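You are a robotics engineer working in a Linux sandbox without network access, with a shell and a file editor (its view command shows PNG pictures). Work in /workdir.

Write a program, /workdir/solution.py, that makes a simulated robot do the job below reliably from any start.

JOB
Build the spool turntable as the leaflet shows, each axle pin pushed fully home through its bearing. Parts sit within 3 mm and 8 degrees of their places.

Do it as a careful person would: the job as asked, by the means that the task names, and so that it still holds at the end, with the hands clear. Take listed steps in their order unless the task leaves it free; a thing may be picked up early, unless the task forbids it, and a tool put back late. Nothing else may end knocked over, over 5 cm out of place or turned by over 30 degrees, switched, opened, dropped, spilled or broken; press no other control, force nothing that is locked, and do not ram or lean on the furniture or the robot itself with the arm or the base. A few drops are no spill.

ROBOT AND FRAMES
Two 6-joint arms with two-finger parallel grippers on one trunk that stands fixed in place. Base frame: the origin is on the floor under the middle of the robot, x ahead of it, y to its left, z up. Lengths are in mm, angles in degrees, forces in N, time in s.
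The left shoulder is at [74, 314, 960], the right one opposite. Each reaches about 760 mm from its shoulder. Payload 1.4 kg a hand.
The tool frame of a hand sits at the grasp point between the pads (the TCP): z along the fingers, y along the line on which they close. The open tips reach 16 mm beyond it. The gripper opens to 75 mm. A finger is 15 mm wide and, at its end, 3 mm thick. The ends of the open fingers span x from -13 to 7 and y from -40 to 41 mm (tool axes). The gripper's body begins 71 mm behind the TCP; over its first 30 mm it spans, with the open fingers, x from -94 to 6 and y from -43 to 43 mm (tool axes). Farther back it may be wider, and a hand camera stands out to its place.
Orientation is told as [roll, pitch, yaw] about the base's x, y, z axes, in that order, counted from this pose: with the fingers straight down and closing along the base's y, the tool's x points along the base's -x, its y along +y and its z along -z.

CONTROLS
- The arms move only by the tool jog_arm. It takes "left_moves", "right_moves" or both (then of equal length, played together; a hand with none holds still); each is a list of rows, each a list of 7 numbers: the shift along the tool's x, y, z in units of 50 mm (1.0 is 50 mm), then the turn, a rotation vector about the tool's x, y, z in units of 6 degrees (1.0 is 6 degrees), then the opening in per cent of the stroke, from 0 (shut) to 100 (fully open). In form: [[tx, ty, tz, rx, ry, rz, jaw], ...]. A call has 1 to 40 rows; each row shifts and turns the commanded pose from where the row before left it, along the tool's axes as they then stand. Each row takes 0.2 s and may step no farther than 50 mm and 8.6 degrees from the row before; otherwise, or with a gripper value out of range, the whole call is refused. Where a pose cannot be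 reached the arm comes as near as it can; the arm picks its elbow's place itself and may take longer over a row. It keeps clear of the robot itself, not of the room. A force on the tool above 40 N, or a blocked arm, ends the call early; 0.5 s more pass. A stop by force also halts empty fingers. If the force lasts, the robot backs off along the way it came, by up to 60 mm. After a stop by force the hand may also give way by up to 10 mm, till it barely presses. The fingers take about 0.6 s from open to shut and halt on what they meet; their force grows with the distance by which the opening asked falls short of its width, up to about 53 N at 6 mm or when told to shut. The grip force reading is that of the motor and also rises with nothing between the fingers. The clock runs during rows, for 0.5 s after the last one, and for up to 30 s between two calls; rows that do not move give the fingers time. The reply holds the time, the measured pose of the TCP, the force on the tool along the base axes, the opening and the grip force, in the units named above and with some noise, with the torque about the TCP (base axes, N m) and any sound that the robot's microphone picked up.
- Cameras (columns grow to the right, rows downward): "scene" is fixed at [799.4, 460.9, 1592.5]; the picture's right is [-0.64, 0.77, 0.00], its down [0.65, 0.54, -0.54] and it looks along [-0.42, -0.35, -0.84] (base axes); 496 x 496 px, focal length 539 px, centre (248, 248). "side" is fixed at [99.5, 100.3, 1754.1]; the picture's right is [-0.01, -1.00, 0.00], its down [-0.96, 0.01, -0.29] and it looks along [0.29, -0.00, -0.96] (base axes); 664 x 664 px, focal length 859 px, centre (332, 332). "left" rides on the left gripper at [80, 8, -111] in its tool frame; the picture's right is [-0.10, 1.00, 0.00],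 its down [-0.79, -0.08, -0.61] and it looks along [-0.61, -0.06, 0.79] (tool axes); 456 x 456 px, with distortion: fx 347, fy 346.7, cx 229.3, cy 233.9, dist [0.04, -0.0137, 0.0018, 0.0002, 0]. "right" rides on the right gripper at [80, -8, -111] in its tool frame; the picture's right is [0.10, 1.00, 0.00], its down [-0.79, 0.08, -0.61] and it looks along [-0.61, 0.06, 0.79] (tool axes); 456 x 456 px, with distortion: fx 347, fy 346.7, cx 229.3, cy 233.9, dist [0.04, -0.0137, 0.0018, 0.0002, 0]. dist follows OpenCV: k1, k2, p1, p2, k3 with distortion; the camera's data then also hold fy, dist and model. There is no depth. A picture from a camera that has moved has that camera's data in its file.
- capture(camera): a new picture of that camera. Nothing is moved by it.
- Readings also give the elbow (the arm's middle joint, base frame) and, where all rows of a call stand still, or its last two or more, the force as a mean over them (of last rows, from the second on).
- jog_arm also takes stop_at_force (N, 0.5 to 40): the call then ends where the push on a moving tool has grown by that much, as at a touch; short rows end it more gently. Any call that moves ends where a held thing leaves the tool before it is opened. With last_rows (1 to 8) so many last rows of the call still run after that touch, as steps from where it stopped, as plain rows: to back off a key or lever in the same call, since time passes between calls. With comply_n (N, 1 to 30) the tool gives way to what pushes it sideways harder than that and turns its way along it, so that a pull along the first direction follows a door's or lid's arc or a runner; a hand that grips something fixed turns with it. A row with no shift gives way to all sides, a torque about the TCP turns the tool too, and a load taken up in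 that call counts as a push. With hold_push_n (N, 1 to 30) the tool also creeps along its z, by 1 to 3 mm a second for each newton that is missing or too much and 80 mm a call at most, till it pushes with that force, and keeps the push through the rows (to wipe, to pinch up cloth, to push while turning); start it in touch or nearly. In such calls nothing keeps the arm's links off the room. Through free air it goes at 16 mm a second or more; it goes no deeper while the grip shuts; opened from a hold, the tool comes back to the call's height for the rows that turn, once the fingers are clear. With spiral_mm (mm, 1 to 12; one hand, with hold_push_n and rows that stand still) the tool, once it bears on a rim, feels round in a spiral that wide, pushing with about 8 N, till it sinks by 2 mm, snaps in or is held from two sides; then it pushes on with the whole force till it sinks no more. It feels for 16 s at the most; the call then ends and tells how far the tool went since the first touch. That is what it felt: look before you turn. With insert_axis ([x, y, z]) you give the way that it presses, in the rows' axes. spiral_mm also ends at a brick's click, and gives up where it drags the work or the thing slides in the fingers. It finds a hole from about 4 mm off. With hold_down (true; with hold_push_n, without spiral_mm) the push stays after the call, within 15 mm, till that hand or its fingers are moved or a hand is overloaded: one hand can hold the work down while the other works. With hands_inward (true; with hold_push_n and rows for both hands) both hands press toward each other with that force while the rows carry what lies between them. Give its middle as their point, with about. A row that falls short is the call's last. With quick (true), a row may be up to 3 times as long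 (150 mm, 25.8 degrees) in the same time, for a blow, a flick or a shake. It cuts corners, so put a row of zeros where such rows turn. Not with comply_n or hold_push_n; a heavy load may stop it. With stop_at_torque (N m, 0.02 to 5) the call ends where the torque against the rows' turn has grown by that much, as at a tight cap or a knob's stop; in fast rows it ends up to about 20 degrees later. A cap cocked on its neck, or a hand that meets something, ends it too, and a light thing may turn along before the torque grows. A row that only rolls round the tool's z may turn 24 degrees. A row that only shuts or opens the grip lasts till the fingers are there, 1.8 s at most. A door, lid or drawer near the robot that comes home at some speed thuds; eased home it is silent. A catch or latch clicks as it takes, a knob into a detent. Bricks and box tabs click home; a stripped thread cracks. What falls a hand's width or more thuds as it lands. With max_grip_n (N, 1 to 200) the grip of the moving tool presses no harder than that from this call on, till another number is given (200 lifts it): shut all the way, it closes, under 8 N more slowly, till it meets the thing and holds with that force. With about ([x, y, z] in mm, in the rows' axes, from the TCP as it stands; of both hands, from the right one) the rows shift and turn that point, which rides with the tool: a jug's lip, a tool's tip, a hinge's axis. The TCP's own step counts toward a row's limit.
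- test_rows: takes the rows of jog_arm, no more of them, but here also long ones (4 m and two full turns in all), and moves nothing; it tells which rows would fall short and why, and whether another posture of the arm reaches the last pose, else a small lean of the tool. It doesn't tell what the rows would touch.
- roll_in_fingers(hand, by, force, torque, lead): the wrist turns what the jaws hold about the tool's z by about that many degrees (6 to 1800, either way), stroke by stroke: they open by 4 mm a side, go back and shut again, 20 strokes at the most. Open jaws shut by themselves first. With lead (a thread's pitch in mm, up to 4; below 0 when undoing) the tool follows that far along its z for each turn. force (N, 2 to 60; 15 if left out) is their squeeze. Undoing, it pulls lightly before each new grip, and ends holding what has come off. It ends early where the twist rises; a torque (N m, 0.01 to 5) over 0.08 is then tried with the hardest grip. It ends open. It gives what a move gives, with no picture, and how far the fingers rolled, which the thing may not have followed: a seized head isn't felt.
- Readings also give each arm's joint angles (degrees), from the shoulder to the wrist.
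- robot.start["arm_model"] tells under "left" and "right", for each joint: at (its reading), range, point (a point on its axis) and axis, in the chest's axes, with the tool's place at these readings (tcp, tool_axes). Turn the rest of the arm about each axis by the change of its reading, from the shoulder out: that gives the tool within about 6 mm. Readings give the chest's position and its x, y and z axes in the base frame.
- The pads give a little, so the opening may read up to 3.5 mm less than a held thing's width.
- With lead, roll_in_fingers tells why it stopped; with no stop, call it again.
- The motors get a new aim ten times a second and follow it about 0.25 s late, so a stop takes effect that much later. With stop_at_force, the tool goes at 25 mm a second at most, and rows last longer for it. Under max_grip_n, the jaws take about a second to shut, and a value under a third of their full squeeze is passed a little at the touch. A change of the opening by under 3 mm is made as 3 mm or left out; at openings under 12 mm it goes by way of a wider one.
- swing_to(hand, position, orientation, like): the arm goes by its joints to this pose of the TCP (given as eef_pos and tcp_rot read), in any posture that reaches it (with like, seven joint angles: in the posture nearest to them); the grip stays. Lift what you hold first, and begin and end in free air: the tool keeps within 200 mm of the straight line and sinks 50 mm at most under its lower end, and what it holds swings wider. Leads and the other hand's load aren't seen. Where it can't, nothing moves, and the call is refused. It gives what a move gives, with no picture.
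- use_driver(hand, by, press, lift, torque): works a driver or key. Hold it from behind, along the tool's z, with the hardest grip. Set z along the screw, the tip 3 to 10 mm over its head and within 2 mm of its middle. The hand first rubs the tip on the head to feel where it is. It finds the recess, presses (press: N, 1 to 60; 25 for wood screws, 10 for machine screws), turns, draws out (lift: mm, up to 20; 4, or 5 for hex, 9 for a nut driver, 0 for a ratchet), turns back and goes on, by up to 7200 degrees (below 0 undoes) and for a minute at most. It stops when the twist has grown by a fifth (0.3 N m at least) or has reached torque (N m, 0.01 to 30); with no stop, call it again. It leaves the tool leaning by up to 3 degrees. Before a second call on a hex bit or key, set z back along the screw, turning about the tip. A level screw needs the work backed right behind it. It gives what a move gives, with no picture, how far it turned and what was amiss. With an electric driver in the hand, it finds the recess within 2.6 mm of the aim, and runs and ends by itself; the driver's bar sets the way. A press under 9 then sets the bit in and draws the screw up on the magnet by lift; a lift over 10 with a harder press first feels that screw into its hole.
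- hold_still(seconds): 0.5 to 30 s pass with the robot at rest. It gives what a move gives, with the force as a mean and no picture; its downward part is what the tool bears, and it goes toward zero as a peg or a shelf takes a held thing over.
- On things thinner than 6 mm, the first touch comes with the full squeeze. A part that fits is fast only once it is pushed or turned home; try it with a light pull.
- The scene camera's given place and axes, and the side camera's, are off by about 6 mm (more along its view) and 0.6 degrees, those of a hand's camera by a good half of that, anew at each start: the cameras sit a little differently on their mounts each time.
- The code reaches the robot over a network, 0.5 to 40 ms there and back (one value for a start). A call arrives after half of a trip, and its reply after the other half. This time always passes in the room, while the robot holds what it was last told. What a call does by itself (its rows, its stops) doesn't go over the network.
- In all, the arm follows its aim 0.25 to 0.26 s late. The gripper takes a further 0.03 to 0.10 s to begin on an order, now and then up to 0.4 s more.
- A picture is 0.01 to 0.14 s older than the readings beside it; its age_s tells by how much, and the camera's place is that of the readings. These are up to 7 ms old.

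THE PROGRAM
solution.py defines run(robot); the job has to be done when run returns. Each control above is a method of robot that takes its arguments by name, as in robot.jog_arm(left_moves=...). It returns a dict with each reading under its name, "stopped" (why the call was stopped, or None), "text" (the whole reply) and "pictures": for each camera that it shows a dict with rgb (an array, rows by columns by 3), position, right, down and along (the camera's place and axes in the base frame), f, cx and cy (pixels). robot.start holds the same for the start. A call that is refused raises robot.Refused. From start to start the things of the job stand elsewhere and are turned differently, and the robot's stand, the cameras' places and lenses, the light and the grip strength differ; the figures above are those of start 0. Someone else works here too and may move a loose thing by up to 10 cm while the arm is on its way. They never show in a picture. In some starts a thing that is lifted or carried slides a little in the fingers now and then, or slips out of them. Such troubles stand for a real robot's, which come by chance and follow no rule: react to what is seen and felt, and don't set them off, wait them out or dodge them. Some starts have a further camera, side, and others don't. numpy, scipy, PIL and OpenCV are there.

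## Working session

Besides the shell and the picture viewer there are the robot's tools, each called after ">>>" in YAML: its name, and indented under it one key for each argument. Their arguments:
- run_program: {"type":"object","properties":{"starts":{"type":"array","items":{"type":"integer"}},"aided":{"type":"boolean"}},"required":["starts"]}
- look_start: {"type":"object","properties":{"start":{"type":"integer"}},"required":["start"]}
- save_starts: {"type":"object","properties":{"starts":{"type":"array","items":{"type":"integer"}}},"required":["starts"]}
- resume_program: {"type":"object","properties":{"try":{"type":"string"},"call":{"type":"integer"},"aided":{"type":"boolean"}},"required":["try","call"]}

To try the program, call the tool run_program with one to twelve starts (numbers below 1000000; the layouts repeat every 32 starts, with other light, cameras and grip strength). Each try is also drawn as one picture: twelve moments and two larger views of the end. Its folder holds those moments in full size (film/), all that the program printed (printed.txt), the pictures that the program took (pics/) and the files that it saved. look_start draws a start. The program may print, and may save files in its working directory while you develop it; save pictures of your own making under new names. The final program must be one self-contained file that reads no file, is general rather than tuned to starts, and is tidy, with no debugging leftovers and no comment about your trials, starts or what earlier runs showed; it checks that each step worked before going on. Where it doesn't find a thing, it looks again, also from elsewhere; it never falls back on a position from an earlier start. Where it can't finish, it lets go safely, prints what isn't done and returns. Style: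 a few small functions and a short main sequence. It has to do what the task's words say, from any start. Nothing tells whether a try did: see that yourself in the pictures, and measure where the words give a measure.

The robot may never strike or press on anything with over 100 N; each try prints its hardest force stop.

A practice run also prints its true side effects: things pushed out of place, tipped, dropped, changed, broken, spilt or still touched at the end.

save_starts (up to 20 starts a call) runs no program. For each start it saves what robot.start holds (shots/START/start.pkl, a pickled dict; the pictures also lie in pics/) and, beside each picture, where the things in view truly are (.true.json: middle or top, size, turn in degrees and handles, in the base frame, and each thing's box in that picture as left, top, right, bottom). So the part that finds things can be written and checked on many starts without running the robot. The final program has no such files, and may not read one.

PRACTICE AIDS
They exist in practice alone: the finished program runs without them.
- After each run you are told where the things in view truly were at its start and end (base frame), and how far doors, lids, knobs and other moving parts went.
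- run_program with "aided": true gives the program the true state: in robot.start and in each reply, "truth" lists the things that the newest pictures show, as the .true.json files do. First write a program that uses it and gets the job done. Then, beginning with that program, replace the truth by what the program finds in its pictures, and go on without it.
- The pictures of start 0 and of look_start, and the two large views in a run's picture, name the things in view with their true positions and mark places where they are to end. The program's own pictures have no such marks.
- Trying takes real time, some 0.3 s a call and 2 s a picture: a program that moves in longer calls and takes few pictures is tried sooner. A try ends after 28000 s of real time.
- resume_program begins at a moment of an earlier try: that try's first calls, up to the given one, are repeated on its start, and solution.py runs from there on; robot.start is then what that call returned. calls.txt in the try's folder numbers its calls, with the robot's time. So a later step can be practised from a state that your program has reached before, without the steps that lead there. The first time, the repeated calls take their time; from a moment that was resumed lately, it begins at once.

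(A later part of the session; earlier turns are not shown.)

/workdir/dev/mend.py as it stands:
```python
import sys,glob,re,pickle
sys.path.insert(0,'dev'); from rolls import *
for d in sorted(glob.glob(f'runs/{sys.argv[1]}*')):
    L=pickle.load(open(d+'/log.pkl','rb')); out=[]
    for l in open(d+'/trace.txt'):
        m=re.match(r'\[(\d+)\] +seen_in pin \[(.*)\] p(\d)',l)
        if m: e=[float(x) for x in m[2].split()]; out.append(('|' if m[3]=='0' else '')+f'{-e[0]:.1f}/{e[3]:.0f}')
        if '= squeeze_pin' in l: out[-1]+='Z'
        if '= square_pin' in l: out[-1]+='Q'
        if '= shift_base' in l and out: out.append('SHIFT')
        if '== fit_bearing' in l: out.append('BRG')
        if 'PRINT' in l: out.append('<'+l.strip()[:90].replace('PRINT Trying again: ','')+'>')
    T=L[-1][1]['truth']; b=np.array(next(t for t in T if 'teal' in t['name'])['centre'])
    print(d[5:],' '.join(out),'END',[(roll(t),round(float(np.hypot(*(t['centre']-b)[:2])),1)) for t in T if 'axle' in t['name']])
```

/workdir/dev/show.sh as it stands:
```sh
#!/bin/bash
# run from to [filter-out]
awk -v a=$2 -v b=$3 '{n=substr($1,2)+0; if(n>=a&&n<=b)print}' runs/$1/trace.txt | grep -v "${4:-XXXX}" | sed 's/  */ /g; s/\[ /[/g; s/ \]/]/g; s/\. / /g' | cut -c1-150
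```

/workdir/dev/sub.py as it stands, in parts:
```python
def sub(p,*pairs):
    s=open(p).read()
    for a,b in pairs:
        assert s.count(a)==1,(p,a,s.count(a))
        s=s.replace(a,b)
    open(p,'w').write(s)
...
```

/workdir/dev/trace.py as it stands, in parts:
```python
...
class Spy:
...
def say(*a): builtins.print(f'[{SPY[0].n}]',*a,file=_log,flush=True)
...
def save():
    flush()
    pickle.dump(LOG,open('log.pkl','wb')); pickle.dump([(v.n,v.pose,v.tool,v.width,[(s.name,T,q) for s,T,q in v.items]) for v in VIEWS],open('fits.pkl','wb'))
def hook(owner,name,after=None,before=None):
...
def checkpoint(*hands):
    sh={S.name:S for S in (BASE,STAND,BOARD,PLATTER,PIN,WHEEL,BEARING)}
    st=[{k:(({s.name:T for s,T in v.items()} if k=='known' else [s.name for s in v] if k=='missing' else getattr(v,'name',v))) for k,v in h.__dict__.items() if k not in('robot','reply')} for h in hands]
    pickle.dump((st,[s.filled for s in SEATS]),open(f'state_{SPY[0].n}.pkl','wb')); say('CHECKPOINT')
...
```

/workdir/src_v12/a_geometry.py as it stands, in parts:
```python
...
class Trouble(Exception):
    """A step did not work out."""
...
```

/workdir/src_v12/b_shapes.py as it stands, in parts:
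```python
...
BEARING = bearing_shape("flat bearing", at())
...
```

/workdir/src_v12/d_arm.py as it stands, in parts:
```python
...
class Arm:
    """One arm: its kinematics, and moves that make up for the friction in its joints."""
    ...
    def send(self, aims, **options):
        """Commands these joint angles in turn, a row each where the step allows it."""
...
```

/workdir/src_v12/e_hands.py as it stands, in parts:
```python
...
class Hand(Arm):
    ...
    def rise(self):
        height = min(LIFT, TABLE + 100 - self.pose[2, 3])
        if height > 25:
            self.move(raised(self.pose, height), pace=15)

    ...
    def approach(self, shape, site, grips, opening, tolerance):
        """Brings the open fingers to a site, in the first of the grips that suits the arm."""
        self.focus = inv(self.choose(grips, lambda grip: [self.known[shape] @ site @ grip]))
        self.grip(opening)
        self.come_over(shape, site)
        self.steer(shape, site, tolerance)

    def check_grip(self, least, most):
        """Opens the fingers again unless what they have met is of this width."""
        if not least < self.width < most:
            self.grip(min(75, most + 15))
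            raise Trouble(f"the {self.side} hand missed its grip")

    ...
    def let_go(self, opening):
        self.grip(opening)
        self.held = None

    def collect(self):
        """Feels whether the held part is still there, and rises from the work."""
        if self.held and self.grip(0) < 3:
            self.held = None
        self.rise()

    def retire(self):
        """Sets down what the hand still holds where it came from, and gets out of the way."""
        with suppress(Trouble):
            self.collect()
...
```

```bash
cd /workdir && cat src/d_arm.py; cat dev/trace.py | head -80
```

```text
# ---------------------------------------------------------------- arms

JOINTS = [0, 1, 3, 4, 5, 6]
FRICTION = np.array([0.4, 1.4, 0.85, 0.7, 0.55, 0.5])    # how far each joint trails its command
SCATTER = np.array([0.25, 0.14, 0.16, 0.16, 0.11, 0.11])  # how exactly each joint can be set
STEADY_ELBOW = 52                                         # a straighter arm is slow to come to rest
TRUNK_FRONT, TRUNK_TOP = 200, 882                         # the camera has to stay before the trunk or above it


class Arm:
    """One arm: its kinematics, and moves that make up for the friction in its joints."""

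    reply = None    # the newest readings, of both arms

    def __init__(self, robot, side):
        model, chest = robot.start["arm_model"][side], robot.start["chest position"]
        self.robot, self.side, Arm.reply = robot, side, robot.start
        self.zero, self.limits = np.array(model["at"])[JOINTS], np.array(model["range"])[JOINTS]
        self.pivots, self.axes = np.array(model["point"])[JOINTS] + chest, np.array(model["axis"])[JOINTS]
        self.axes /= norm(self.axes, axis=1, keepdims=True)
        axes = Rotation.from_matrix(np.transpose(model["tool_axes"])).as_matrix()
        self.tool = frame(axes, np.add(model["tcp"], chest))
        self.tilt = np.eye(3)    # how the tool is truly tilted from where it is read
        self.aim, self.jaw = self.joints, 100.0
        self.bias, self.band = np.zeros(6), FRICTION.copy()

    @property
    def pose(self):
        turn = Rotation.from_euler("xyz", self.reply[self.side + "_tcp_rot"], degrees=True).as_matrix()
        return frame(self.tilt @ turn, self.reply[self.side + "_eef_pos"]) @ pitched(180)

    @property
    def joints(self):
        return self.solve(self.pose, np.array(self.reply[self.side + "_joint angles"])[JOINTS])[0]

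    @property
    def width(self):
        return self.reply[self.side + "_gripper_width"]

    def facing(self, place):
        """The heading from the shoulder to a place."""
        return direction(np.subtract(place[:2], self.pivots[0, :2]))

    def distance(self, place):
        return norm(np.subtract(place[:2], self.pivots[0, :2]))

    def forward(self, joints):
        """The tool pose at these joint angles, and its Jacobian in the tool's axes."""
        pose, axes, pivots = np.eye(4), [], []
        for axis, pivot, angle in zip(self.axes, self.pivots, np.radians(joints - self.zero)):
            axes.append(pose[:3, :3] @ axis)
            pivots.append(apply(pose, pivot))
            turn = cv2.Rodrigues(axis * angle)[0]
            pose = pose @ frame(turn, pivot - turn @ pivot)
        pose = pose @ self.tool
        shifts = np.radians(np.cross(axes, pose[:3, 3] - pivots))
        return pose, np.c_[shifts @ pose[:3, :3], axes @ pose[:3, :3]].T

    def as_read(self, pose):
        return frame(self.tilt.T @ pose[:3, :3], pose[:3, 3])

    def solve(self, goal, joints, margin=0.0):
        """The joint angles that come nearest to the goal, and whether they reach it."""
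        low, high = self.limits[:, 0] + margin, self.limits[:, 1] - margin
        high[2] -= 2 * margin
        for _ in range(40):
            pose, jacobian = self.forward(joints)
            error = untwist(inv(pose) @ self.as_read(goal))
            if norm(error) < 0.005:
                return joints, True
            step = np.linalg.solve(jacobian.T @ jacobian + 0.01 * np.eye(6), jacobian.T @ error)
            joints = np.clip(joints + step / max(1, abs(step).max() / 20), low, high)
        return joints, False

    def ease(self, *goals):
        """How well the arm reaches all these poses: 0 not at all, 1 with the elbow well bent."""
        bend = STEADY_ELBOW
        for goal in goals:
            joints, reached = self.solve(goal, np.array([-self.facing(goal[:3, 3]), 30, 100, 30, 90, 0]), 5)
            camera = apply(self.as_read(goal), CAMERA)
            if not reached or (camera[0] < TRUNK_FRONT and camera[2] < TRUNK_TOP):
                return 0
            bend = min(bend, joints[2])
        return bend / STEADY_ELBOW

    def send(self, aims, **options):
        """Commands these joint angles in turn, a row each where the step allows it."""
        rows = []
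        for aim in aims:
            step = untwist(inv(self.forward(self.aim)[0]) @ self.forward(aim)[0])
            count = int(max(norm(step[:3]) / 48, norm(step[3:]) / 8.4)) + 1
            turn = twist(step / count)[:3, :3]
            for i in range(count):
                shift = step[:3] / count @ np.linalg.matrix_power(turn, i)
                rows.append([float(v) for v in (*shift / 50, *step[3:] / count / 6, self.jaw)])
            self.aim = aim
        for i in range(0, len(rows), 40):
            Arm.reply = self.robot.jog_arm(**{self.side + "_moves": rows[i:i + 40]}, **options)
            if self.reply["stopped"] or "out of reach" in self.reply["text"]:
                self.aim = self.joints
                raise Trouble(self.reply["stopped"] or f"the {self.side} arm fell short")

    def drive(self, path, learn=(0, 0)):
        """Follows a path of joint angles, leading each moving joint by its friction."""
        steps = np.diff(path, axis=0)
        leads = np.sign(steps) * (np.ptp(path, axis=0) > 0.05) * self.band
        rest = 9 if path[:, 2].min() < STEADY_ELBOW - 8 else 1
        aims = [path[0] + 0.8 * leads[0], *(path[1:] + leads), *[path[-1] + leads[-1]] * 3, *[path[-1]] * rest]
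        self.send(aims + self.bias)
        short = np.clip(path[-1] - self.joints, -1.5, 1.5) * (leads[-1] != 0)
        self.bias = np.clip(self.bias + learn[0] * short, -2.5, 2.5)
        self.band = np.clip(self.band + learn[1] * short * np.sign(leads[-1]), 0.5 * FRICTION, 1.6 * FRICTION)

    def move(self, *goals, pace=30.0, touching=False):
        """Goes through the goals in straight lines, about `pace` mm a row, and eases into each."""
        path, start = [self.joints], self.pose
        for goal in goals:
            step = untwist(inv(start) @ goal)
            count = int(max(norm(step[:3]), 5 * norm(step[3:])) / pace) + 3
            for share in np.sin(np.linspace(-0.3, 0.5, count + 1)[1:] * np.pi):
                joints, reached = self.solve(start @ twist(step * (share + 0.809) / 1.809), path[-1], 2.5)
                path.append(joints)
            if not reached:
                raise Trouble(f"the {self.side} hand cannot reach {goal[:3, 3].round()}")
            start = goal
        self.drive(np.array(path), (0, 0) if touching else (0.7, 0.05))

    def nudge(self, goal, point, tolerance):
        """Brings `point` (a pose in the tool) to where `goal` puts it, with few joints; tells if it got there."""
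        for _ in range(6):
            joints = self.joints
            there = self.forward(joints)[0] @ point
            error = untwist(inv(there) @ self.as_read(goal) @ point) / tolerance
            if abs(error).max() < 1:
                return True
            effect = np.transpose([untwist(inv(there) @ self.forward(joints + unit)[0] @ point) / tolerance
                                   for unit in np.eye(6)])
            plans = []
            for used in np.array(list(product((0, 1), repeat=6))[1:]):
                step = np.linalg.lstsq(effect * used, error, rcond=None)[0] * used
                plans.append((norm(effect @ step - error) ** 2 + norm(effect * used * SCATTER) ** 2, step))
            step = min(plans, key=lambda plan: plan[0])[1]
            self.drive(joints + np.outer([0, 0.5, 0.85, 1], step), (0.35, 0.25))
        return False

    def grip(self, width, force=200):
        """Sets the opening (mm) and returns the width at which the fingers halt."""
        self.jaw = min(100.0, width / 0.75)
        self.send([self.aim] * (7 if width == 0 else 3), max_grip_n=force)
        return self.width


import pickle, time, os
np.set_printoptions(suppress=True,linewidth=200,precision=2)
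import sys
QS=[]; LOG=[]; VIEWS=[]; SPY=[]
class Spy:
    def __init__(s,r): s._r=r; s.start=r.start; s.Refused=r.Refused; s.n=0; s.truth=r.start.get('truth'); LOG.append(('start',dict(r.start),None)); SPY.append(s)
    def __getattr__(s,name):
        f=getattr(s._r,name)
        def g(**k):
            rep=f(**k); s.n+=1; LOG.append(('cap' if name=='capture' else name,dict(rep),k))
            if rep.get('truth'): s.truth=rep['truth']
            if rep.get('stopped'): say('   STOPPED',name,rep['stopped'])
            return rep
        return g
_log=open('trace.txt','w')
import builtins
def say(*a): builtins.print(f'[{SPY[0].n}]',*a,file=_log,flush=True)
def thing(tr,n): return [t for t in tr if t['name']==n]
def overlay(view,items,scale=2):
    m=cv2.resize((255*(view.image[:380,:,::-1].clip(0,255)/255.)**.75).astype(np.uint8),None,fx=scale,fy=scale,interpolation=cv2.INTER_CUBIC)
    for k,(shape,T,q) in enumerate(items):
        i=shape.visible(apply(inv(T),view.pose[:3,3]))
        if not len(i): continue
        px=view.project(T,shape.points[i]); fr=sample(view.free,px[None])[0]
        for u,f in zip((px+.5)*scale-.5,fr):
            if abs(u).max()<5000 and (f>.99 or shape.radius<40): cv2.circle(m,(int(u[0]*16),int(u[1]*16)),7,(255,0,255) if shape.radius>40 else (255,0,0),-1,cv2.LINE_AA,4)
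        cv2.putText(m,f'{shape.name} {q:.2f}',(3,m.shape[0]-30-22*k),0,.7,(0,255,0),2)
    cv2.putText(m,f'call {view.n}',(3,m.shape[0]-6),0,.7,(0,255,0),2)
    return m
def flush():
    os.makedirs('ov',exist_ok=True)
    if VIEWS:
        v=VIEWS[-1]; cv2.imwrite(f'ov/{v.n:04d}.jpg',overlay(v,v.items)); v.image=v.hue=v.saturation=v.free=v.dark=None
def save():
    flush()
    pickle.dump(LOG,open('log.pkl','wb')); pickle.dump([(v.n,v.pose,v.tool,v.width,[(s.name,T,q) for s,T,q in v.items]) for v in VIEWS],open('fits.pkl','wb'))
def hook(owner,name,after=None,before=None):
    f=owner[name] if isinstance(owner,dict) else getattr(owner,name)
    def g(*a,**k):
        if before: before(*a,**k)
        try: r=f(*a,**k)
        except Trouble as e:
            if not hasattr(e,'said'): e.said=1; say('TROUBLE in',name,':',e)
            raise
        if after: after(r,*a,**k)
        return r
    if isinstance(owner,dict): owner[name]=g
    else: setattr(owner,name,g)
def pose6(T): return np.r_[T[:3,3],Rotation.from_matrix(T[:3,:3]).as_euler('xyz',degrees=True)].round(1)
if 'Hand' in globals():
    def _v(r,v,*a): v.items=[]; v.n=SPY[0].n; v.last=None
    hook(View,'__init__',_v)
    def _f(r,v,shape,*a,**k): v.last=(shape,*r); QS.append(r[1])
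    hook(View,'fit',_f)
    def _l(r,h): r.tool=h.pose; r.width=h.width; flush(); VIEWS.append(r)
    hook(Hand,'look',_l)
    def _t(r,v,shape,guess,*a,**k): v.items.append((loaded(shape),*r)); say(f'  track {shape.name} q{r[1]:.2f}',pose6(r[0]),'moved',untwist(inv(guess)@r[0]).round(1))
    hook(globals(),'track',_t)
    def _d(r,v,shape,*a):
        say('  discover',shape.name,None if r is None else pose6(r))
        if r is not None: v.items.append((shape,r,v.last[2]))
    hook(globals(),'discover',_d)
    def _h(r,h,v):
        q=QS[0]; v.items.append((h.held,h.pose@h.focus,q)); say(f'  held {h.held.name} q{QS[0]:.2f}/{max(QS):.2f}',pose6(pitched(180)@h.focus),'w',h.width)
    hook(Hand,'check_held',_h,lambda *a: QS.clear())
    hook(Arm,'grip',lambda r,h,w,*a: say(f'  grip {h.side} {w:.0f} -> {r}',h.reply[h.side+'_gripper_force']))
    hook(Arm,'nudge',lambda r,h,g,p,t: say('  nudged to',untwist(inv(h.pose@p)@g@p).round(1)),lambda h,g,p,t: say('  nudge from',untwist(inv(h.pose@p)@g@p).round(1)))
    hook(Hand,'steer',lambda r,h,s,site,*a,**k: say('  steered',h.miss(s,site).round(1),'lean',round(np.degrees(np.arccos(-h.pose[2,2]))),'j3',round(h.joints[2])))
    hook(Hand,'let_go',None,lambda h,w: say('  letgo',h.held.name,h.reply[h.side+'_wrist_force']))
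    def _m(r,h,s,site):
        if h.held and sys._getframe(2).f_code.co_name!='steer': say('  miss',r.round(1))
    hook(Hand,'miss',_m)
    def _o(r,*a): say('  offset',r.round(1),'true',true_offset())
    hook(globals(),'offset',_o)
    def _s(r,v,s,b):
        if s.part is not PIN: v.items.append(v.last)
        say(f'  seen_in {s.part.name} {r if r is None else r.round(1)} p{PIN_SEATS.index(s) if s in PIN_SEATS else ''} q{max(QS[-27 if s.part is PIN else -1:]):.2f}')
    hook(globals(),'seen_in',_s)
    def _fo(r,v,shape,guess,*a):
        if sys._getframe(2).f_code.co_name=='locate': v.items.append((shape,*r)); say(f'  follow {shape.name} m{r[1]:.2f}',pose6(r[0]),'moved',untwist(inv(guess)@r[0]).round(1))
```

```bash
cd /workdir && dev/show.sh 046_start4130 225 290; echo ------; dev/show.sh 046_start4182 470 496
```

```text
[225] grip left 0 -> 34.9 8.5
[226] grip left 50 -> 49.8 0.1
[229] track base q0.73 [444.8 41.9 729.8 -0.2 0.7 -93.7] moved [-1.3 0.1 -0.2 -0.2 0.7 -0.1]
[230] track base q0.73 [445.2 40.8 730.2 0.1 0 -93.7] moved [0 0.1 -0 0.1 0 -0.]
[230] seen_in pin [-1.7 -0.6 -0.3 4.7 -0.5 0.6] p2 q0.88
[230] = squeeze_pin ['left', '', np.float64(2.0)]
[231] grip left 51 -> 49.8 0.0
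[233] track base q0.73 [444.7 40.7 729.9 -0.2 -0 -93.7] moved [0.1 -0.4 -0.3 -0.2 -0 -0.]
[234] nudge from [-2.9 1.1 -0.7 0.3 0.6 0.1]
[237] nudged to [0.3 0.4 0 0.1 0.2 0.1]
[238] track base q0.71 [445.4 40.7 730.3 0.1 -0.1 -93.7] moved [0 0.5 0.2 0.1 -0.1 0.1]
[238] steered [-0.7 -0.6 -0.1 -0.1 -0.1 -0.1] lean 15 j3 94
[239] grip left 0 -> 34.9 5.3
[240] grip left 0 -> 34.2 50.6
[241] grip left 0 -> 34.9 7.7
[242] grip left 50 -> 49.8 0.0
[245] track base q0.76 [444.6 41.9 731 0.4 -0.2 -93.5] moved [-1.2 -0.8 0.8 0.4 -0.2 0.2]
[246] track base q0.75 [442.7 43.5 731.2 -0.3 0.2 -93.5] moved [-1.1 -1.5 0.1 -0.3 0.2 0.]
[246] seen_in pin [-0.9 0.1 -0.2 4.5 0.1 -0.1] p0 q0.81
[246] = squeeze_pin ['left', '', np.float64(1.0)]
[247] grip left 50 -> 49.8 0.1
[249] track base q0.70 [443.8 41.2 730.9 0.2 -0.2 -93.6] moved [1.9 0.8 -0.1 0.2 -0.2 -0.1]
[250] nudge from [0.2 1.2 0.7 -0.1 -0.2 -0.]
[251] nudged to [-0.6 -0.6 0.8 -0.5 0 0.]
[252] track base q0.68 [443.7 41.3 731.1 -0 -0 -93.7] moved [0 0 0 -0 -0 -0.1]
[252] steered [0.6 0.6 -0.8 0.4 -0 0.1] lean 15 j3 70
[253] grip left 0 -> 34.9 5.9
[254] grip left 0 -> 34.2 48.3
[255] grip left 0 -> 34.9 8.4
[256] grip left 50 -> 49.8 0.1
[259] track base q0.73 [444.9 42.1 730.6 0.1 -0.3 -93.5] moved [-0.8 1.1 -0.5 0.1 -0.3 0.1]
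[260] track base q0.74 [444.7 42.6 730.4 -0 -0 -93.5] moved [-0 -0.1 -0.1 -0 -0 0.]
[260] seen_in pin [-0.9 0.2 0 -12.5 0.4 -0.5] p1 q0.80
[260] = square_pin ['left', '']
[261] grip left 26 -> 25.8 0.0
[263] track base q0.78 [444.3 43 730.3 -0.3 0.4 -93.5] moved [-0.3 -0.5 -0.1 -0.3 0.4 0.]
[265] track base q0.74 [444.5 41.7 730.3 0.1 0.1 -93.4] moved [0.7 -0.2 0.1 0.1 0.1 0.]
[266] nudge from [-0.4 1 0.6 0.3 0.3 0.]
[267] nudged to [-0.3 0 0.4 -0 0.3 -1.1]
[268] track base q0.73 [444.7 41.6 730.8 -0 -0 -93.4] moved [0.1 0.3 0.3 -0 -0 0.]
[268] steered [0.5 -0.2 -0.7 -0 -0.3 1.1] lean 15 j3 63
[269] grip left 0 -> 13.8 5.6
[269] INJECTED CORNERS
[270] grip left 26 -> 25.8 0.0
[272] grip left 26 -> 25.8 0.0
[274] track base q0.76 [445.6 40.5 730 0 -0 -93.1] moved [1.1 1 -0.7 0 -0 0.3]
[276] track base q0.73 [445 40.9 730.4 -0 -0.2 -93.5] moved [-0.4 -0.6 0.3 -0 -0.2 -0.4]
[277] nudge from [-0.1 -0.7 -1.9 -0.3 -0.2 -0.2]
[283] nudged to [-0.6 -0.2 1 0 -0.1 -0.8]
[284] track base q0.72 [444.7 40.3 730.3 -0 0.1 -93.6] moved [0.7 -0.3 0 -0 0.1 -0.1]
[284] steered [-0 -0.3 -1 0 0 0.9] lean 23 j3 91
[285] STOPPED jog_arm stopped in row 3 (left hand): the held thing left the tool; the commanded pose is now the measured one
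[285] TROUBLE in grip : stopped in row 3 (left hand): the held thing left the tool; the commanded pose is now the measured one
[285] PRINT Trying again: stopped in row 3 (left hand): the held thing left the tool; the commanded pose is now the measured one.
[288] track base q0.08 [437.2 16 732 0.1 0.2 -94.8] moved [24.7 -6 1.7 0.1 0.2 -1.2]
[288] PRINT Trying again: the base is not where it was.
------
[470] track base q0.66 [456.8 -35 729.1 0.8 -1.3 139.7] moved [-0.2 1.5 3 0.8 -1.3 -0.]
[471] track base q0.67 [459.1 -35.4 727.9 0 0 139.7] moved [-0 0 -0.1 0 0 -0.]
[471] seen_in pin [-0.9 -0.4 -0.5 1 -0.3 0.7] p2 q0.85
[471] CHECKPOINT
[471] == fit_platter 1029
[471] = take_platter ['left', 'right']
[473] grip right 75 -> 74.5 0.1
[475] track platter q0.75 [528.3 -280.3 730.8 -0.7 -0.2 -0.2] moved [-1.4 -4.7 5.9 -0.7 -0.2 -0.]
[477] track platter q0.72 [528 -279.8 731.1 0 -0.1 -0.2] moved [0 -0.5 0.3 0 -0.1 -0.]
[478] nudge from [-0.6 0.5 -0.9 -0 0.2 0.2]
[478] nudged to [-0.6 0.5 -0.9 -0 0.2 0.2]
[479] track platter q0.71 [528 -280.2 731 0 0 -0.2] moved [-0 -0.3 -0 0 0 -0.]
[479] steered [0.6 -0.1 0.9 -0 -0.3 -0.2] lean 15 j3 83
[480] grip right 0 -> 49.8 55.8
[481] = watch_base ['left']
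[482] grip left 0 -> 0.0 29.6
[484] track base q0.63 [459.7 -32.1 725.7 -0 0.1 138.8] moved [1.7 -2.8 -2.3 -0 0.1 -0.9]
[485] = lower ['right', 'left', '', '']
[486] track platter q0.81 [440.2 -32.2 796.6 -1.4 0.5 36.7] moved [-16.3 11 -4.2 -1.3 0.6 -0.]
[486] offset [-19.8 -0.1 43.3 -1.3 -0.3 -0.] true [-20 1 43.]
[488] INJECTED DROP of platter at [460 -41 828.]
[488] TROUBLE in lower : injected drop
[488] PRINT Trying again: injected drop.
[489] grip right 0 -> 0.0 38.2
[489] = put_back
[489] = take_platter ['left', 'right']
[491] grip right 75 -> 74.9 0.1
[493] track platter q0.13 [436.3 -85.7 809.2 -0.7 1.1 34.6] moved [-32 -36.8 6.2 -0.6 1.2 0.]
[493] TROUBLE in take_platter : the platter is not where it was
[493] PRINT Trying again: the platter is not where it was.
[496] discover platter None
```

View /workdir/runs/046_start4182/film.png

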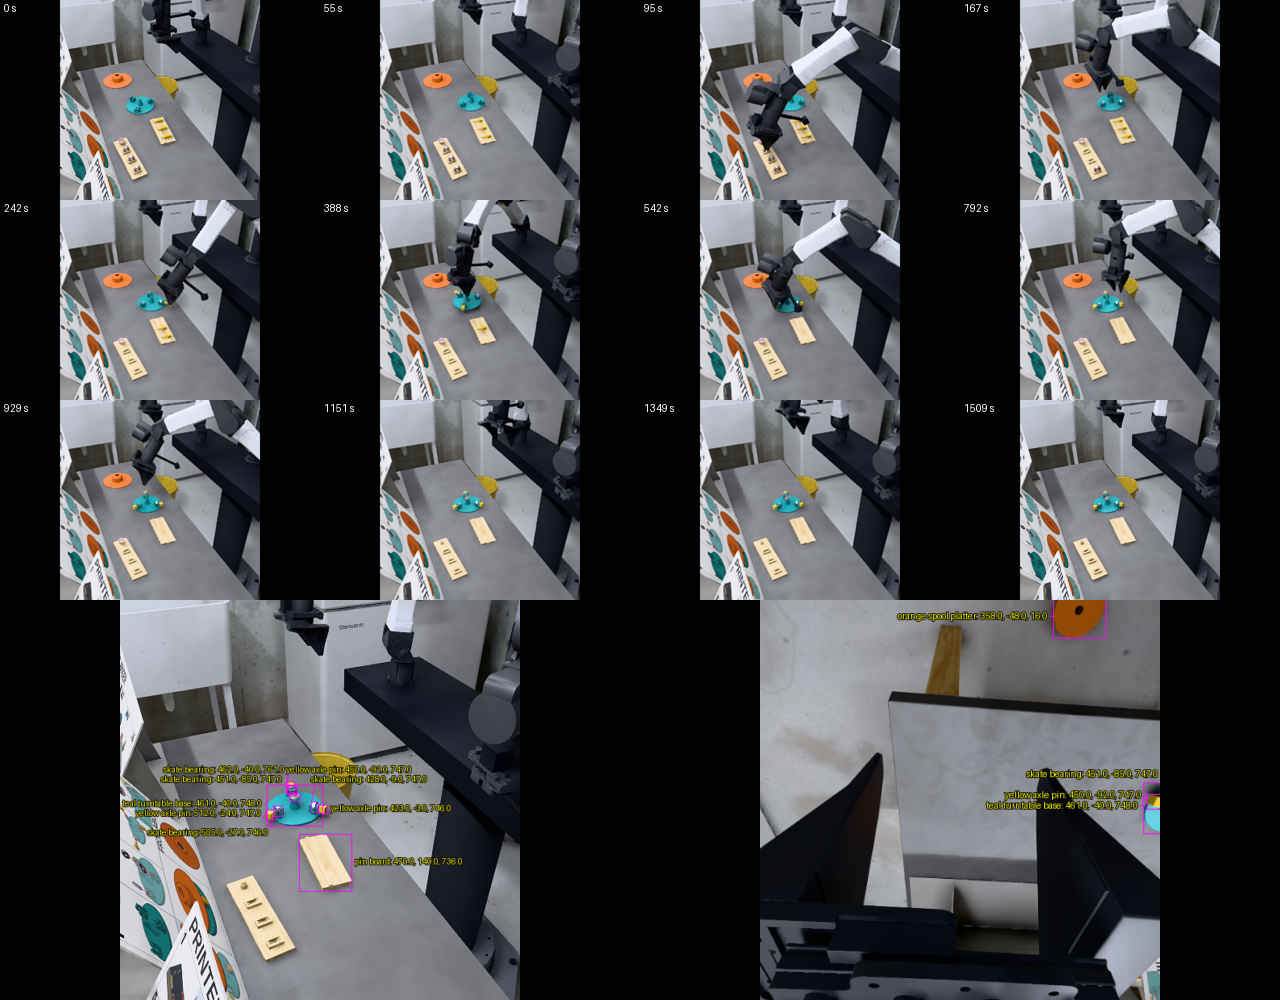

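```bash
cd /workdir && cat dev/sub.py; cat dev/drop.py; sed -n 76,185p src/f_steps.py
```

```text
def sub(p,*pairs):
    s=open(p).read()
    for a,b in pairs:
        assert s.count(a)==1,(p,a,s.count(a))
        s=s.replace(a,b)
    open(p,'w').write(s)
def between(p,a,b,new):
    s=open(p).read(); i=s.index(a); j=s.index(b,i) if b else len(s)
    open(p,'w').write(s[:i]+new+s[j:])
# dev: lets the held part go in mid-move, as a slip would
DROP={'at':None}
_send=Arm.send
def send(self,aims,**o):
    if DROP['at'] is None or not (getattr(self,'held',None) or DROP.get('base')) or o or len(aims)<7: return _send(self,aims,**o)
    if DROP.get('skip',0)>0: DROP['skip']-=1; return _send(self,aims,**o)
    k=max(3,int((len(aims)-5)*DROP['at'])); DROP['at']=None
    real=self.robot; jaw=min(100,(self.width+9)/.75)
    class R:
        def jog_arm(s,**kw):
            (key,rows),=kw.items()
            for r in rows[-2:]: r[6]=jaw
            return real.jog_arm(**{key:rows})
    self.robot=R()
    try: _send(self,aims[:k+2][:38])
    finally: self.robot=real
    _send(self,[self.aim]*4); say('INJECTED DROP of',getattr(self.held,'name','base'),'at',self.pose[:3,3].round())
    raise Trouble('injected drop')
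Arm.send=send
        arm, other = sorted((left, right), key=lambda arm: max(arm.distance(base), 500) + 70 * bool(arm.held))
        if arm.held:
            lay_down(arm, arm.held)
        other.park()
        right.adopt(left, BASE)
        try:
            shift_base(arm, spot - base, np.clip(turn, -130, 130))
        except Trouble:
            left.missing.add(BASE)
            raise
        finally:
            other.adopt(arm, BASE)
        right.park()
    raise Trouble("the base does not stay where it is set down")


# ---------------------------------------------------------------- small parts that have fallen

def table_height(left):
    return np.median([left.known[shape][2, 3] for shape in HOLDERS])


def look_at(left, place, aside):
    """A near view of a place, by which the map is brought up to date; None if the camera cannot get there."""
    tools = [hand(place, left.facing(place) + aside, lean) @ at(z=-115) for lean in (30, 20, 40, 10, 0)]
    try:
        left.travel(left.choose(tools, lambda tool: [tool]))
    except Trouble:
        return None
    view = left.look()
    for shape in HOLDERS:
        if norm(left.known[shape][:3, 3] - place) < 200 and view.shows(shape, left.known[shape]) > 0.55:
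            pose, quality = track(view, shape, left.known[shape])
            if quality > 0.55:
                left.known[shape] = left.level(view, pose)
    return view


def strays(left, part, place, aside, least):
    """The pose, merit and shape of all that looks like a loose part of this kind near a place, the best first."""
    view = look_at(left, place, aside)
    if not view:
        return []
    view.hide(STAND.hulls[1:], left.known[STAND])
    for seat in SEATS:
        view.hide(seat.part.hulls if seat.filled else [], left.known[seat.holder] @ seat.pose)
    fits = sorted(loose_parts(view, part, table_height(left), left.space), key=lambda fit: -fit[1])
    return [fit for fit in fits if fit[1] > least and -60 < fit[0][0, 3] - left.edge < 390]    # then the leaflet


def find_stray(left, part, start):
    """Looks over the table, from a start outward, till a fallen part is seen well; gives the shape of its rest."""
    grid = box(left.edge + np.array([70, 180, 290]), range(-170, 500, 160), (TABLE,))
    places = sorted([start, *grid], key=lambda place: norm(place - start))
    for aside, place in product((0, -50, 50), places):
        for (glimpse, *_), turn in product(strays(left, part, place, aside, 0.58)[:2], (0, -50, 50)):
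            for pose, merit, shape in strays(left, part, glimpse[:3, 3], turn, 0.62):
                if norm((pose - glimpse)[:3, 3]) < (45 if merit > 0.7 else 12):
                    left.known[shape] = pose
                    return shape
    raise Trouble(f"the {part.name} that fell is not to be seen")


def lay_down(left, part):
    """Sets the held part down on free table, as nearly as may be the way round in which it is wanted."""
    def fitness(tool):
        pose = tool @ left.focus
        if part is PIN:
            return pose[0, 0]
        flat = abs((pose @ left.held.rings[0][0])[2, 2])
        return 2 - flat if part is WHEEL and flat < 0.22 else flat

    def resting(spot, aside, lean):
        tool = hand(spot, left.facing(spot) + aside, lean) @ at(*-left.focus[:3, 3])
        return raised(tool, spot[2] - apply(tool @ left.focus, left.held.points)[:, 2].min())

    ys = [left.known[shape][1, 3] for shape in (*HOLDERS, PLATTER)]
    spots = box(np.arange(max(left.edge + 60, TRUNK_FRONT + 160), left.edge + 260, 25),
                np.arange(min(ys), max(ys) + 60, 25), (table_height(left),))
    spots = sorted(spots, key=lambda spot: abs(left.distance(spot) - 400) / 8 - min(left.space(spot), 70))
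    tools = [resting(*choice) for choice in product(spots[:30], (0, -55, 55, -110, 110), (-36, -10, 3, 15, 30))]
    tools.sort(key=lambda tool: -round(20 * fitness(tool)))
    tool = next((tool for tool in tools if left.ease(tool, raised(tool, LIFT)) > 0.85
                 and left.room(raised(tool, 2), left.width + 8) > 6), left.origin)
    try:
        left.put_down(tool)
    finally:
        left.let_go(left.width + 9)
    left.rise()


def recount(left, part):
    """Makes sure that a part that is missing has not dropped into a seat, on the base or back on the stand."""
    for holder, aside in ((BASE, 0), (STAND, 0), (STAND, -35), (STAND, 35)):
        seats = [seat for seat in SEATS if seat.holder is holder and seat.part is part and not seat.filled]
        view = seats and look_at(left, left.known[holder][:3, 3], aside)
        for seat in seats:
            if view and seen_in(view, seat, left.known[holder]) is not None:
                seat.filled = True
                raise Trouble(f"the {part.name} has dropped into a seat of the {holder.name}")


def stray_grip(left, part, shape):
    """A grip for which a fallen part leaves room, its width, and whether the part can be fitted from it."""
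    pose = left.known[shape]
    upright = inv(pose) @ at(*pose[:3, 3], direction(pose[:3, 1]) - 90)
    headings = {BEARING: range(0, 360, 20), WHEEL: (90, -90, 0, 180), PIN: (0, 180)}[shape]
    proper = proper_grips(left, part) if shape is part and pose[2, 2] > 0.9 else []
    if part is BEARING:
        proper = [at(0, 0, 5, heading) @ grip for grip in proper for heading in headings]
```

```bash
cd /workdir && python3 - <<'E'
import sys; sys.path.insert(0,'dev')
from sub import sub
sub('src/e_hands.py',
('''        self.grip(opening)
        self.held = None

    def collect(self):
        """Feels whether the held part is still there, and rises from the work."""
        if self.held and self.grip(0) < 3:
            self.held = None
        self.rise()
''','''        self.held = None
        self.grip(opening)

    def collect(self):
        """Feels whether the held part is still there, lets go of anything else, and rises from the work."""
        if self.held and self.grip(0) < 3:
            self.held = None
        if not self.held and self.jaw == 0 and self.width > 3:
            self.grip(min(75, self.width + 14), 6)
        self.rise()
'''))
E
cat > dev/m13.py <<'E'
# full pipeline; once for each caller, a closing grip (and some opening ones) ends in a stop
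_run=run
hook(globals(),'attempt',None,lambda step,l,r,**k: (checkpoint(l,r),say('==',step.__name__,round(l.reply['clock']))))
COUNT={}
_grip=Arm.grip
def grip(self,width,force=200):
    f=sys._getframe(1); name=f.f_code.co_name
    key=(name,f.f_locals['part'].name if name=='fetch' else '')
    if width==0 and name in ('square_pin','squeeze_pin','fetch','shift_base','take_platter','recover'):
        n=COUNT[key]=COUNT.get(key,0)+1
        if n==COUNT.setdefault(('when',key),1 if key[1]==BEARING.name or name in ('take_platter','square_pin') else int(RNG.integers(1,4))):
            if RNG.random()<.5: _grip(self,width,force)
            else:
                self.jaw=0; self.send([self.aim]*2,max_grip_n=force)
            say('INJECTED STOP in',*key,'w',self.width); raise Trouble('injected stop in '+' '.join(key))
    return _grip(self,width,force)
Arm.grip=grip
def run(robot):
    global RNG
    robot=Spy(robot); RNG=np.random.default_rng(int(abs(robot.start['left_wrist_force'][0]*10+robot.start['left_eef_pos'][0]*10)))
    try:
        _run(robot)
        robot.capture(camera='scene'); say('END',LOG[-2][1]['clock'])
    except Exception:
        import traceback; say('CRASH',traceback.format_exc()); raise
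    finally: save()
E
./mk.sh m13 && echo built; grep -c "held thing left" runs/04[0-5]*/calls.txt runs/04[0-5]*/printed.txt runs/04[0-5]*/trace.txt 2>/dev/null | grep -v ":0"
```

```text
built
runs/040_start4005/printed.txt:1
runs/042_start4024/printed.txt:2
runs/041_start3786/trace.txt:8
runs/041_start3866/trace.txt:2
runs/041_start4005/trace.txt:3
runs/043_start4110/trace.txt:7
runs/044_start4151/trace.txt:3
runs/045_start4175/trace.txt:3
```

>>> run_program:
  starts: [4130,4193,4196,4199]
  aided: true

```text
start 4130: the program ran to its end; ended at 1076 s after 507 calls; force stops 0; side effects: none; picture: runs/047_start4130/film.png
truly, at the start (base frame, mm): teal turntable base middle [448.0, 42.0, 748.0], turned 71.0 degrees; skate bearing middle [532.0, 321.0, 750.0], turned -150.0 degrees; yellow axle pin middle [390.0, 284.0, 745.0], turned -57.0 degrees; skate bearing middle [528.0, 275.0, 750.0], turned -150.0 degrees; yellow axle pin middle [415.0, 246.0, 745.0], turned -57.0 degrees; skate bearing middle [525.0, 229.0, 750.0], turned -151.0 degrees; yellow axle pin middle [440.0, 208.0, 745.0], turned -57.0 degrees; skate bearing middle [522.0, 185.0, 751.0], turned -94.0 degrees; orange spool platter middle [486.0, -182.0, 746.0], turned 137.0 degrees; pin board middle [414.0, 246.0, 736.0], turned -57.0 degrees; bearing stand middle [527.0, 253.0, 741.0], turned -94.0 degrees; turntable leaflet middle [729.0, 285.0, 863.0], turned -90.0 degrees; red scrap tray middle [510.0, 620.0, 741.0], turned -90.0 degrees
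truly, at the end (base frame, mm): teal turntable base middle [438.0, 40.0, 748.0], turned -65.0 degrees; skate bearing middle [401.0, 67.0, 746.0], turned 55.0 degrees; yellow axle pin middle [434.0, -12.0, 747.0], turned -4.0 degrees; skate bearing middle [434.0, -5.0, 746.0], turned -5.0 degrees; yellow axle pin middle [395.0, 71.0, 747.0], turned -125.0 degrees; skate bearing middle [479.0, 60.0, 746.0], turned -65.0 degrees; yellow axle pin middle [486.0, 63.0, 747.0], turned 116.0 degrees; skate bearing middle [438.0, 40.0, 761.0], turned -113.0 degrees; orange spool platter middle [438.0, 40.0, 774.0], turned 163.0 degrees; pin board middle [414.0, 246.0, 736.0], turned -57.0 degrees; bearing stand middle [524.0, 253.0, 741.0], turned -95.0 degrees; red scrap tray middle [510.0, 620.0, 741.0], turned -90.0 degrees

start 4193: the program ran to its end; ended at 1192 s after 551 calls; force stops 0; side effects: none; picture: runs/047_start4193/film.png
truly, at the start (base frame, mm): teal turntable base middle [486.0, -54.0, 748.0], turned -96.0 degrees; skate bearing middle [573.0, 239.0, 750.0], turned -155.0 degrees; yellow axle pin middle [443.0, 211.0, 745.0], turned -107.0 degrees; skate bearing middle [566.0, 194.0, 750.0], turned -155.0 degrees; yellow axle pin middle [429.0, 167.0, 745.0], turned -107.0 degrees; skate bearing middle [560.0, 149.0, 750.0], turned -156.0 degrees; yellow axle pin middle [416.0, 123.0, 745.0], turned -107.0 degrees; skate bearing middle [553.0, 105.0, 751.0], turned -99.0 degrees; orange spool platter middle [464.0, -256.0, 746.0], turned -81.0 degrees; blue silicone sock middle [470.0, 650.0, 744.0], turned -90.0 degrees; knurled collar middle [400.0, 700.0, 736.0], turned -90.0 degrees; red scrap tray middle [510.0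, 520.0, 741.0], turned -90.0 degrees; orange cooling duct middle [560.0, 660.0, 748.0], turned -90.0 degrees; pin board middle [429.0, 167.0, 736.0], turned -107.0 degrees
truly, at the end (base frame, mm): teal turntable base middle [418.0, -16.0, 748.0], turned 50.0 degrees; skate bearing middle [461.0, -1.0, 746.0], turned -70.0 degrees; yellow axle pin middle [468.0, 2.0, 747.0], turned 111.0 degrees; skate bearing middle [383.0, 13.0, 746.0], turned -130.0 degrees; yellow axle pin middle [377.0, 17.0, 747.0], turned -128.0 degrees; skate bearing middle [411.0, -62.0, 746.0], turned 170.0 degrees; yellow axle pin middle [409.0, -69.0, 747.0], turned -12.0 degrees; skate bearing middle [418.0, -16.0, 761.0], turned -117.0 degrees; orange spool platter middle [418.0, -16.0, 774.0], turned -51.0 degrees; pin board middle [429.0, 167.0, 736.0], turned -107.0 degrees; red scrap tray middle [510.0, 520.0, 741.0], turned -90.0 degrees; bearing stand middle [562.0, 173.0, 741.0], turned -99.0 degrees

start 4196: the program ran to its end; ended at 1266 s after 577 calls; force stops 0; side effects: none; picture: runs/047_start4196/film.png
truly, at the start (base frame, mm): teal turntable base middle [488.0, -52.0, 748.0], turned 88.0 degrees; skate bearing middle [613.0, 248.0, 750.0], turned -149.0 degrees; yellow axle pin middle [521.0, 260.0, 745.0], turned -110.0 degrees; skate bearing middle [610.0, 202.0, 750.0], turned -150.0 degrees; yellow axle pin middle [505.0, 217.0, 745.0], turned -110.0 degrees; skate bearing middle [607.0, 156.0, 750.0], turned -150.0 degrees; yellow axle pin middle [489.0, 173.0, 745.0], turned -110.0 degrees; skate bearing middle [605.0, 112.0, 751.0], turned -93.0 degrees; orange spool platter middle [495.0, -223.0, 746.0], turned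 99.0 degrees; knurled collar middle [450.0, 700.0, 736.0], turned -90.0 degrees; blue silicone sock middle [520.0, 650.0, 744.0], turned -90.0 degrees; red scrap tray middle [560.0, 520.0, 741.0], turned -90.0 degrees; orange cooling duct middle [610.0, 660.0, 748.0], turned -90.0 degrees; pin board middle [505.0, 217.0, 736.0], turned -110.0 degrees
truly, at the end (base frame, mm): teal turntable base middle [455.0, 47.0, 748.0], turned -64.0 degrees; skate bearing middle [417.0, 72.0, 746.0], turned 56.0 degrees; yellow axle pin middle [452.0, -6.0, 747.0], turned -2.0 degrees; skate bearing middle [452.0, 1.0, 746.0], turned -4.0 degrees; yellow axle pin middle [411.0, 76.0, 747.0], turned -124.0 degrees; skate bearing middle [496.0, 67.0, 746.0], turned -64.0 degrees; yellow axle pin middle [503.0, 70.0, 747.0], turned 117.0 degrees; skate bearing middle [455.0, 46.0, 761.0], turned -107.0 degrees; orange spool platter middle [455.0, 46.0, 774.0], turned 129.0 degrees; pin board middle [505.0, 217.0, 736.0], turned -110.0 degrees; red scrap tray middle [560.0, 520.0, 741.0], turned -90.0 degrees; bearing stand middle [608.0, 179.0, 741.0], turned -94.0 degrees

start 4199: the program ran to its end; ended at 1028 s after 473 calls; force stops 0; side effects: none; picture: runs/047_start4199/film.png
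truly, at the start (base frame, mm): teal turntable base middle [381.0, 85.0, 748.0], turned 161.0 degrees; skate bearing middle [486.0, 365.0, 750.0], turned -136.0 degrees; yellow axle pin middle [359.0, 293.0, 745.0], turned -60.0 degrees; skate bearing middle [494.0, 320.0, 750.0], turned -137.0 degrees; yellow axle pin middle [382.0, 253.0, 745.0], turned -60.0 degrees; skate bearing middle [501.0, 275.0, 750.0], turned -137.0 degrees; yellow axle pin middle [405.0, 213.0, 745.0], turned -60.0 degrees; skate bearing middle [509.0, 231.0, 751.0], turned -80.0 degrees; orange spool platter middle [473.0, -134.0, 746.0], turned 61.0 degrees; pin board middle [381.0, 253.0, 736.0], turned -60.0 degrees; bearing stand middle [497.0, 298.0, 741.0], turned -80.0 degrees
truly, at the end (base frame, mm): teal turntable base middle [435.0, 41.0, 748.0], turned -63.0 degrees; skate bearing middle [397.0, 66.0, 746.0], turned 57.0 degrees; yellow axle pin middle [482.0, 65.0, 747.0], turned 117.0 degrees; skate bearing middle [476.0, 62.0, 746.0], turned -63.0 degrees; yellow axle pin middle [390.0, 70.0, 747.0], turned -123.0 degrees; skate bearing middle [433.0, -5.0, 746.0], turned -3.0 degrees; yellow axle pin middle [433.0, -12.0, 747.0], turned -1.0 degrees; skate bearing middle [435.0, 41.0, 761.0], turned -106.0 degrees; orange spool platter middle [434.0, 41.0, 774.0], turned 78.0 degrees; pin board middle [381.0, 253.0, 736.0], turned -60.0 degrees; bearing stand middle [497.0, 297.0, 741.0], turned -81.0 degrees; red scrap tray middle [510.0, 620.0, 741.0], turned -90.0 degrees
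```

```bash
cd /workdir; for r in 4130 4193 4196 4199; do echo "-- $r"; grep -E "INJECT|Trying|Not done|END|CRASH" runs/047_start$r/trace.txt | grep -v "Trying again: injected" | cut -c1-130; done; python3 dev/mend.py 047 2>&1 | tail -30
```

```text
-- 4130
[19] INJECTED STOP in fetch upright bearing w 6.3
[57] INJECTED STOP in shift_base  w 6.5
[182] INJECTED STOP in fetch pin w 12.9
[259] INJECTED STOP in squeeze_pin  w 34.9
[342] INJECTED STOP in square_pin  w 13.8
[408] INJECTED STOP in fetch flat bearing w 20.6
[454] INJECTED STOP in take_platter  w 49.5
[507] END 1076.4
-- 4193
[12] PRINT Trying again: the right hand did not get into line with the base.
[28] INJECTED STOP in shift_base  w 6.4
[107] INJECTED STOP in fetch upright bearing w 6.4
[143] INJECTED STOP in fetch pin w 13.0
[287] INJECTED STOP in squeeze_pin  w 34.2
[371] INJECTED STOP in square_pin  w 13.9
[466] INJECTED STOP in fetch flat bearing w 20.6
[513] INJECTED STOP in take_platter  w 49.9
[551] END 1191.8
-- 4196
[22] PRINT Trying again: stopped in row 21 (right hand): the held thing left the tool; the commanded pose is now the measured one.
[71] INJECTED STOP in fetch upright bearing w 6.4
[130] INJECTED STOP in fetch pin w 13.0
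[162] INJECTED STOP in shift_base  w 6.6
[252] INJECTED STOP in squeeze_pin  w 34.8
[294] INJECTED STOP in square_pin  w 13.9
[388] INJECTED STOP in fetch flat bearing w 20.5
[440] INJECTED STOP in take_platter  w 50.2
[458] PRINT Trying again: the platter is not where it was.
[492] PRINT Trying again: the platter is not where it was.
[525] PRINT Trying again: the platter is not where it was.
[577] END 1266.2
-- 4199
[52] INJECTED STOP in fetch upright bearing w 6.2
[148] INJECTED STOP in fetch pin w 13.0
[180] INJECTED STOP in shift_base  w 6.5
[236] INJECTED STOP in squeeze_pin  w 34.8
[279] INJECTED STOP in square_pin  w 13.8
[379] INJECTED STOP in fetch flat bearing w 20.5
[426] INJECTED STOP in take_platter  w 49.7
[473] END 1028.5
047_start4130 <[19] injected stop in fetch upright bearing.> SHIFT <[57] injected stop in shift_base .> SHIFT SHIFT <[182] injected stop in fetch pin.> SHIFT |1.8/-2Z <[259] injected stop in squeeze_pin .> |0.3/-2 2.6/-12Z 2.4/4Z |1.0/-6Z 1.1/-12Z 0.2/2 |0.2/-7Q <[342] injected stop in square_pin .> |0.5/-1 0.6/-11Z 0.4/4 |0.5/-1 0.6/-11Q 0.5/4 |0.5/-1 0.7/2 0.4/5 BRG <[408] injected stop in fetch flat bearing.> |0.5/-1 0.6/3 0.3/5 <[454] injected stop in take_platter .> END [(0, 52.2), (8, 53.0), (3, 53.2)]
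047_start4193 <[12] the right hand did not get into line with the base.> SHIFT <[28] injected stop in shift_base .> SHIFT <[107] injected stop in fetch upright bearing.> <[143] injected stop in fetch pin.> SHIFT SHIFT |1.9/3Z <[287] injected stop in squeeze_pin .> |0.1/-0 2.5/1Z 3.5/-28Z |1.2/-12Z 1.2/13Z 1.0/15Z |0.4/-11Q <[371] injected stop in square_pin .> |2.3/1Z 0.5/10Q 0.9/16Z |0.2/3 0.9/-3 0.5/17Q |0.3/4 0.9/-2 0.6/1 BRG <[466] injected stop in fetch flat bearing.> |0.3/3 0.9/-2 0.7/0 <[513] injected stop in take_platter .> END [(8, 53.1), (0, 52.6), (0, 53.8)]
047_start4196 <[22] stopped in row 21 (right hand): the held thing left the tool; the> SHIFT <[71] injected stop in fetch upright bearing.> <[130] injected stop in fetch pin.> SHIFT <[162] injected stop in shift_base .> SHIFT SHIFT |3.1/4Z <[252] injected stop in squeeze_pin .> |-0.0/4 2.2/-12Z 2.6/-27Z |0.1/13Q <[294] injected stop in square_pin .> |0.3/-6Q 1.2/-12Z 0.6/17Z |0.8/3 0.7/-12Q 0.5/16Q |0.8/4 0.5/4 0.3/1 BRG <[388] injected stop in fetch flat bearing.> |0.8/4 -0.0/5 0.4/1 <[440] injected stop in take_platter .> <[458] the platter is not where it was.> |0.8/4 -0.0/5 0.2/1 <[492] the platter is not where it was.> |0.8/4 0.3/4 0.2/1 <[525] the platter is not where it was.> |0.8/4 0.6/5 0.3/1 END [(8, 53.1), (0, 52.7), (3, 53.2)]
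047_start4199 <[52] injected stop in fetch upright bearing.> SHIFT <[148] injected stop in fetch pin.> SHIFT <[180] injected stop in shift_base .> SHIFT |1.2/-2Z <[236] injected stop in squeeze_pin .> |0.3/-1 2.2/-15Z 1.6/-12Z |0.8/-13Q <[279] injected stop in square_pin .> |0.5/-1 0.5/-17Q 0.6/-11Q |0.5/-2 0.8/-1 1.0/3Z |0.8/-13Q 0.7/0 0.4/2 |0.5/-1 0.8/-0 0.4/2 BRG <[379] injected stop in fetch flat bearing.> |0.5/-1 0.8/0 0.5/2 <[426] injected stop in take_platter .> END [(0, 52.8), (3, 53.5), (3, 53.0)]
```

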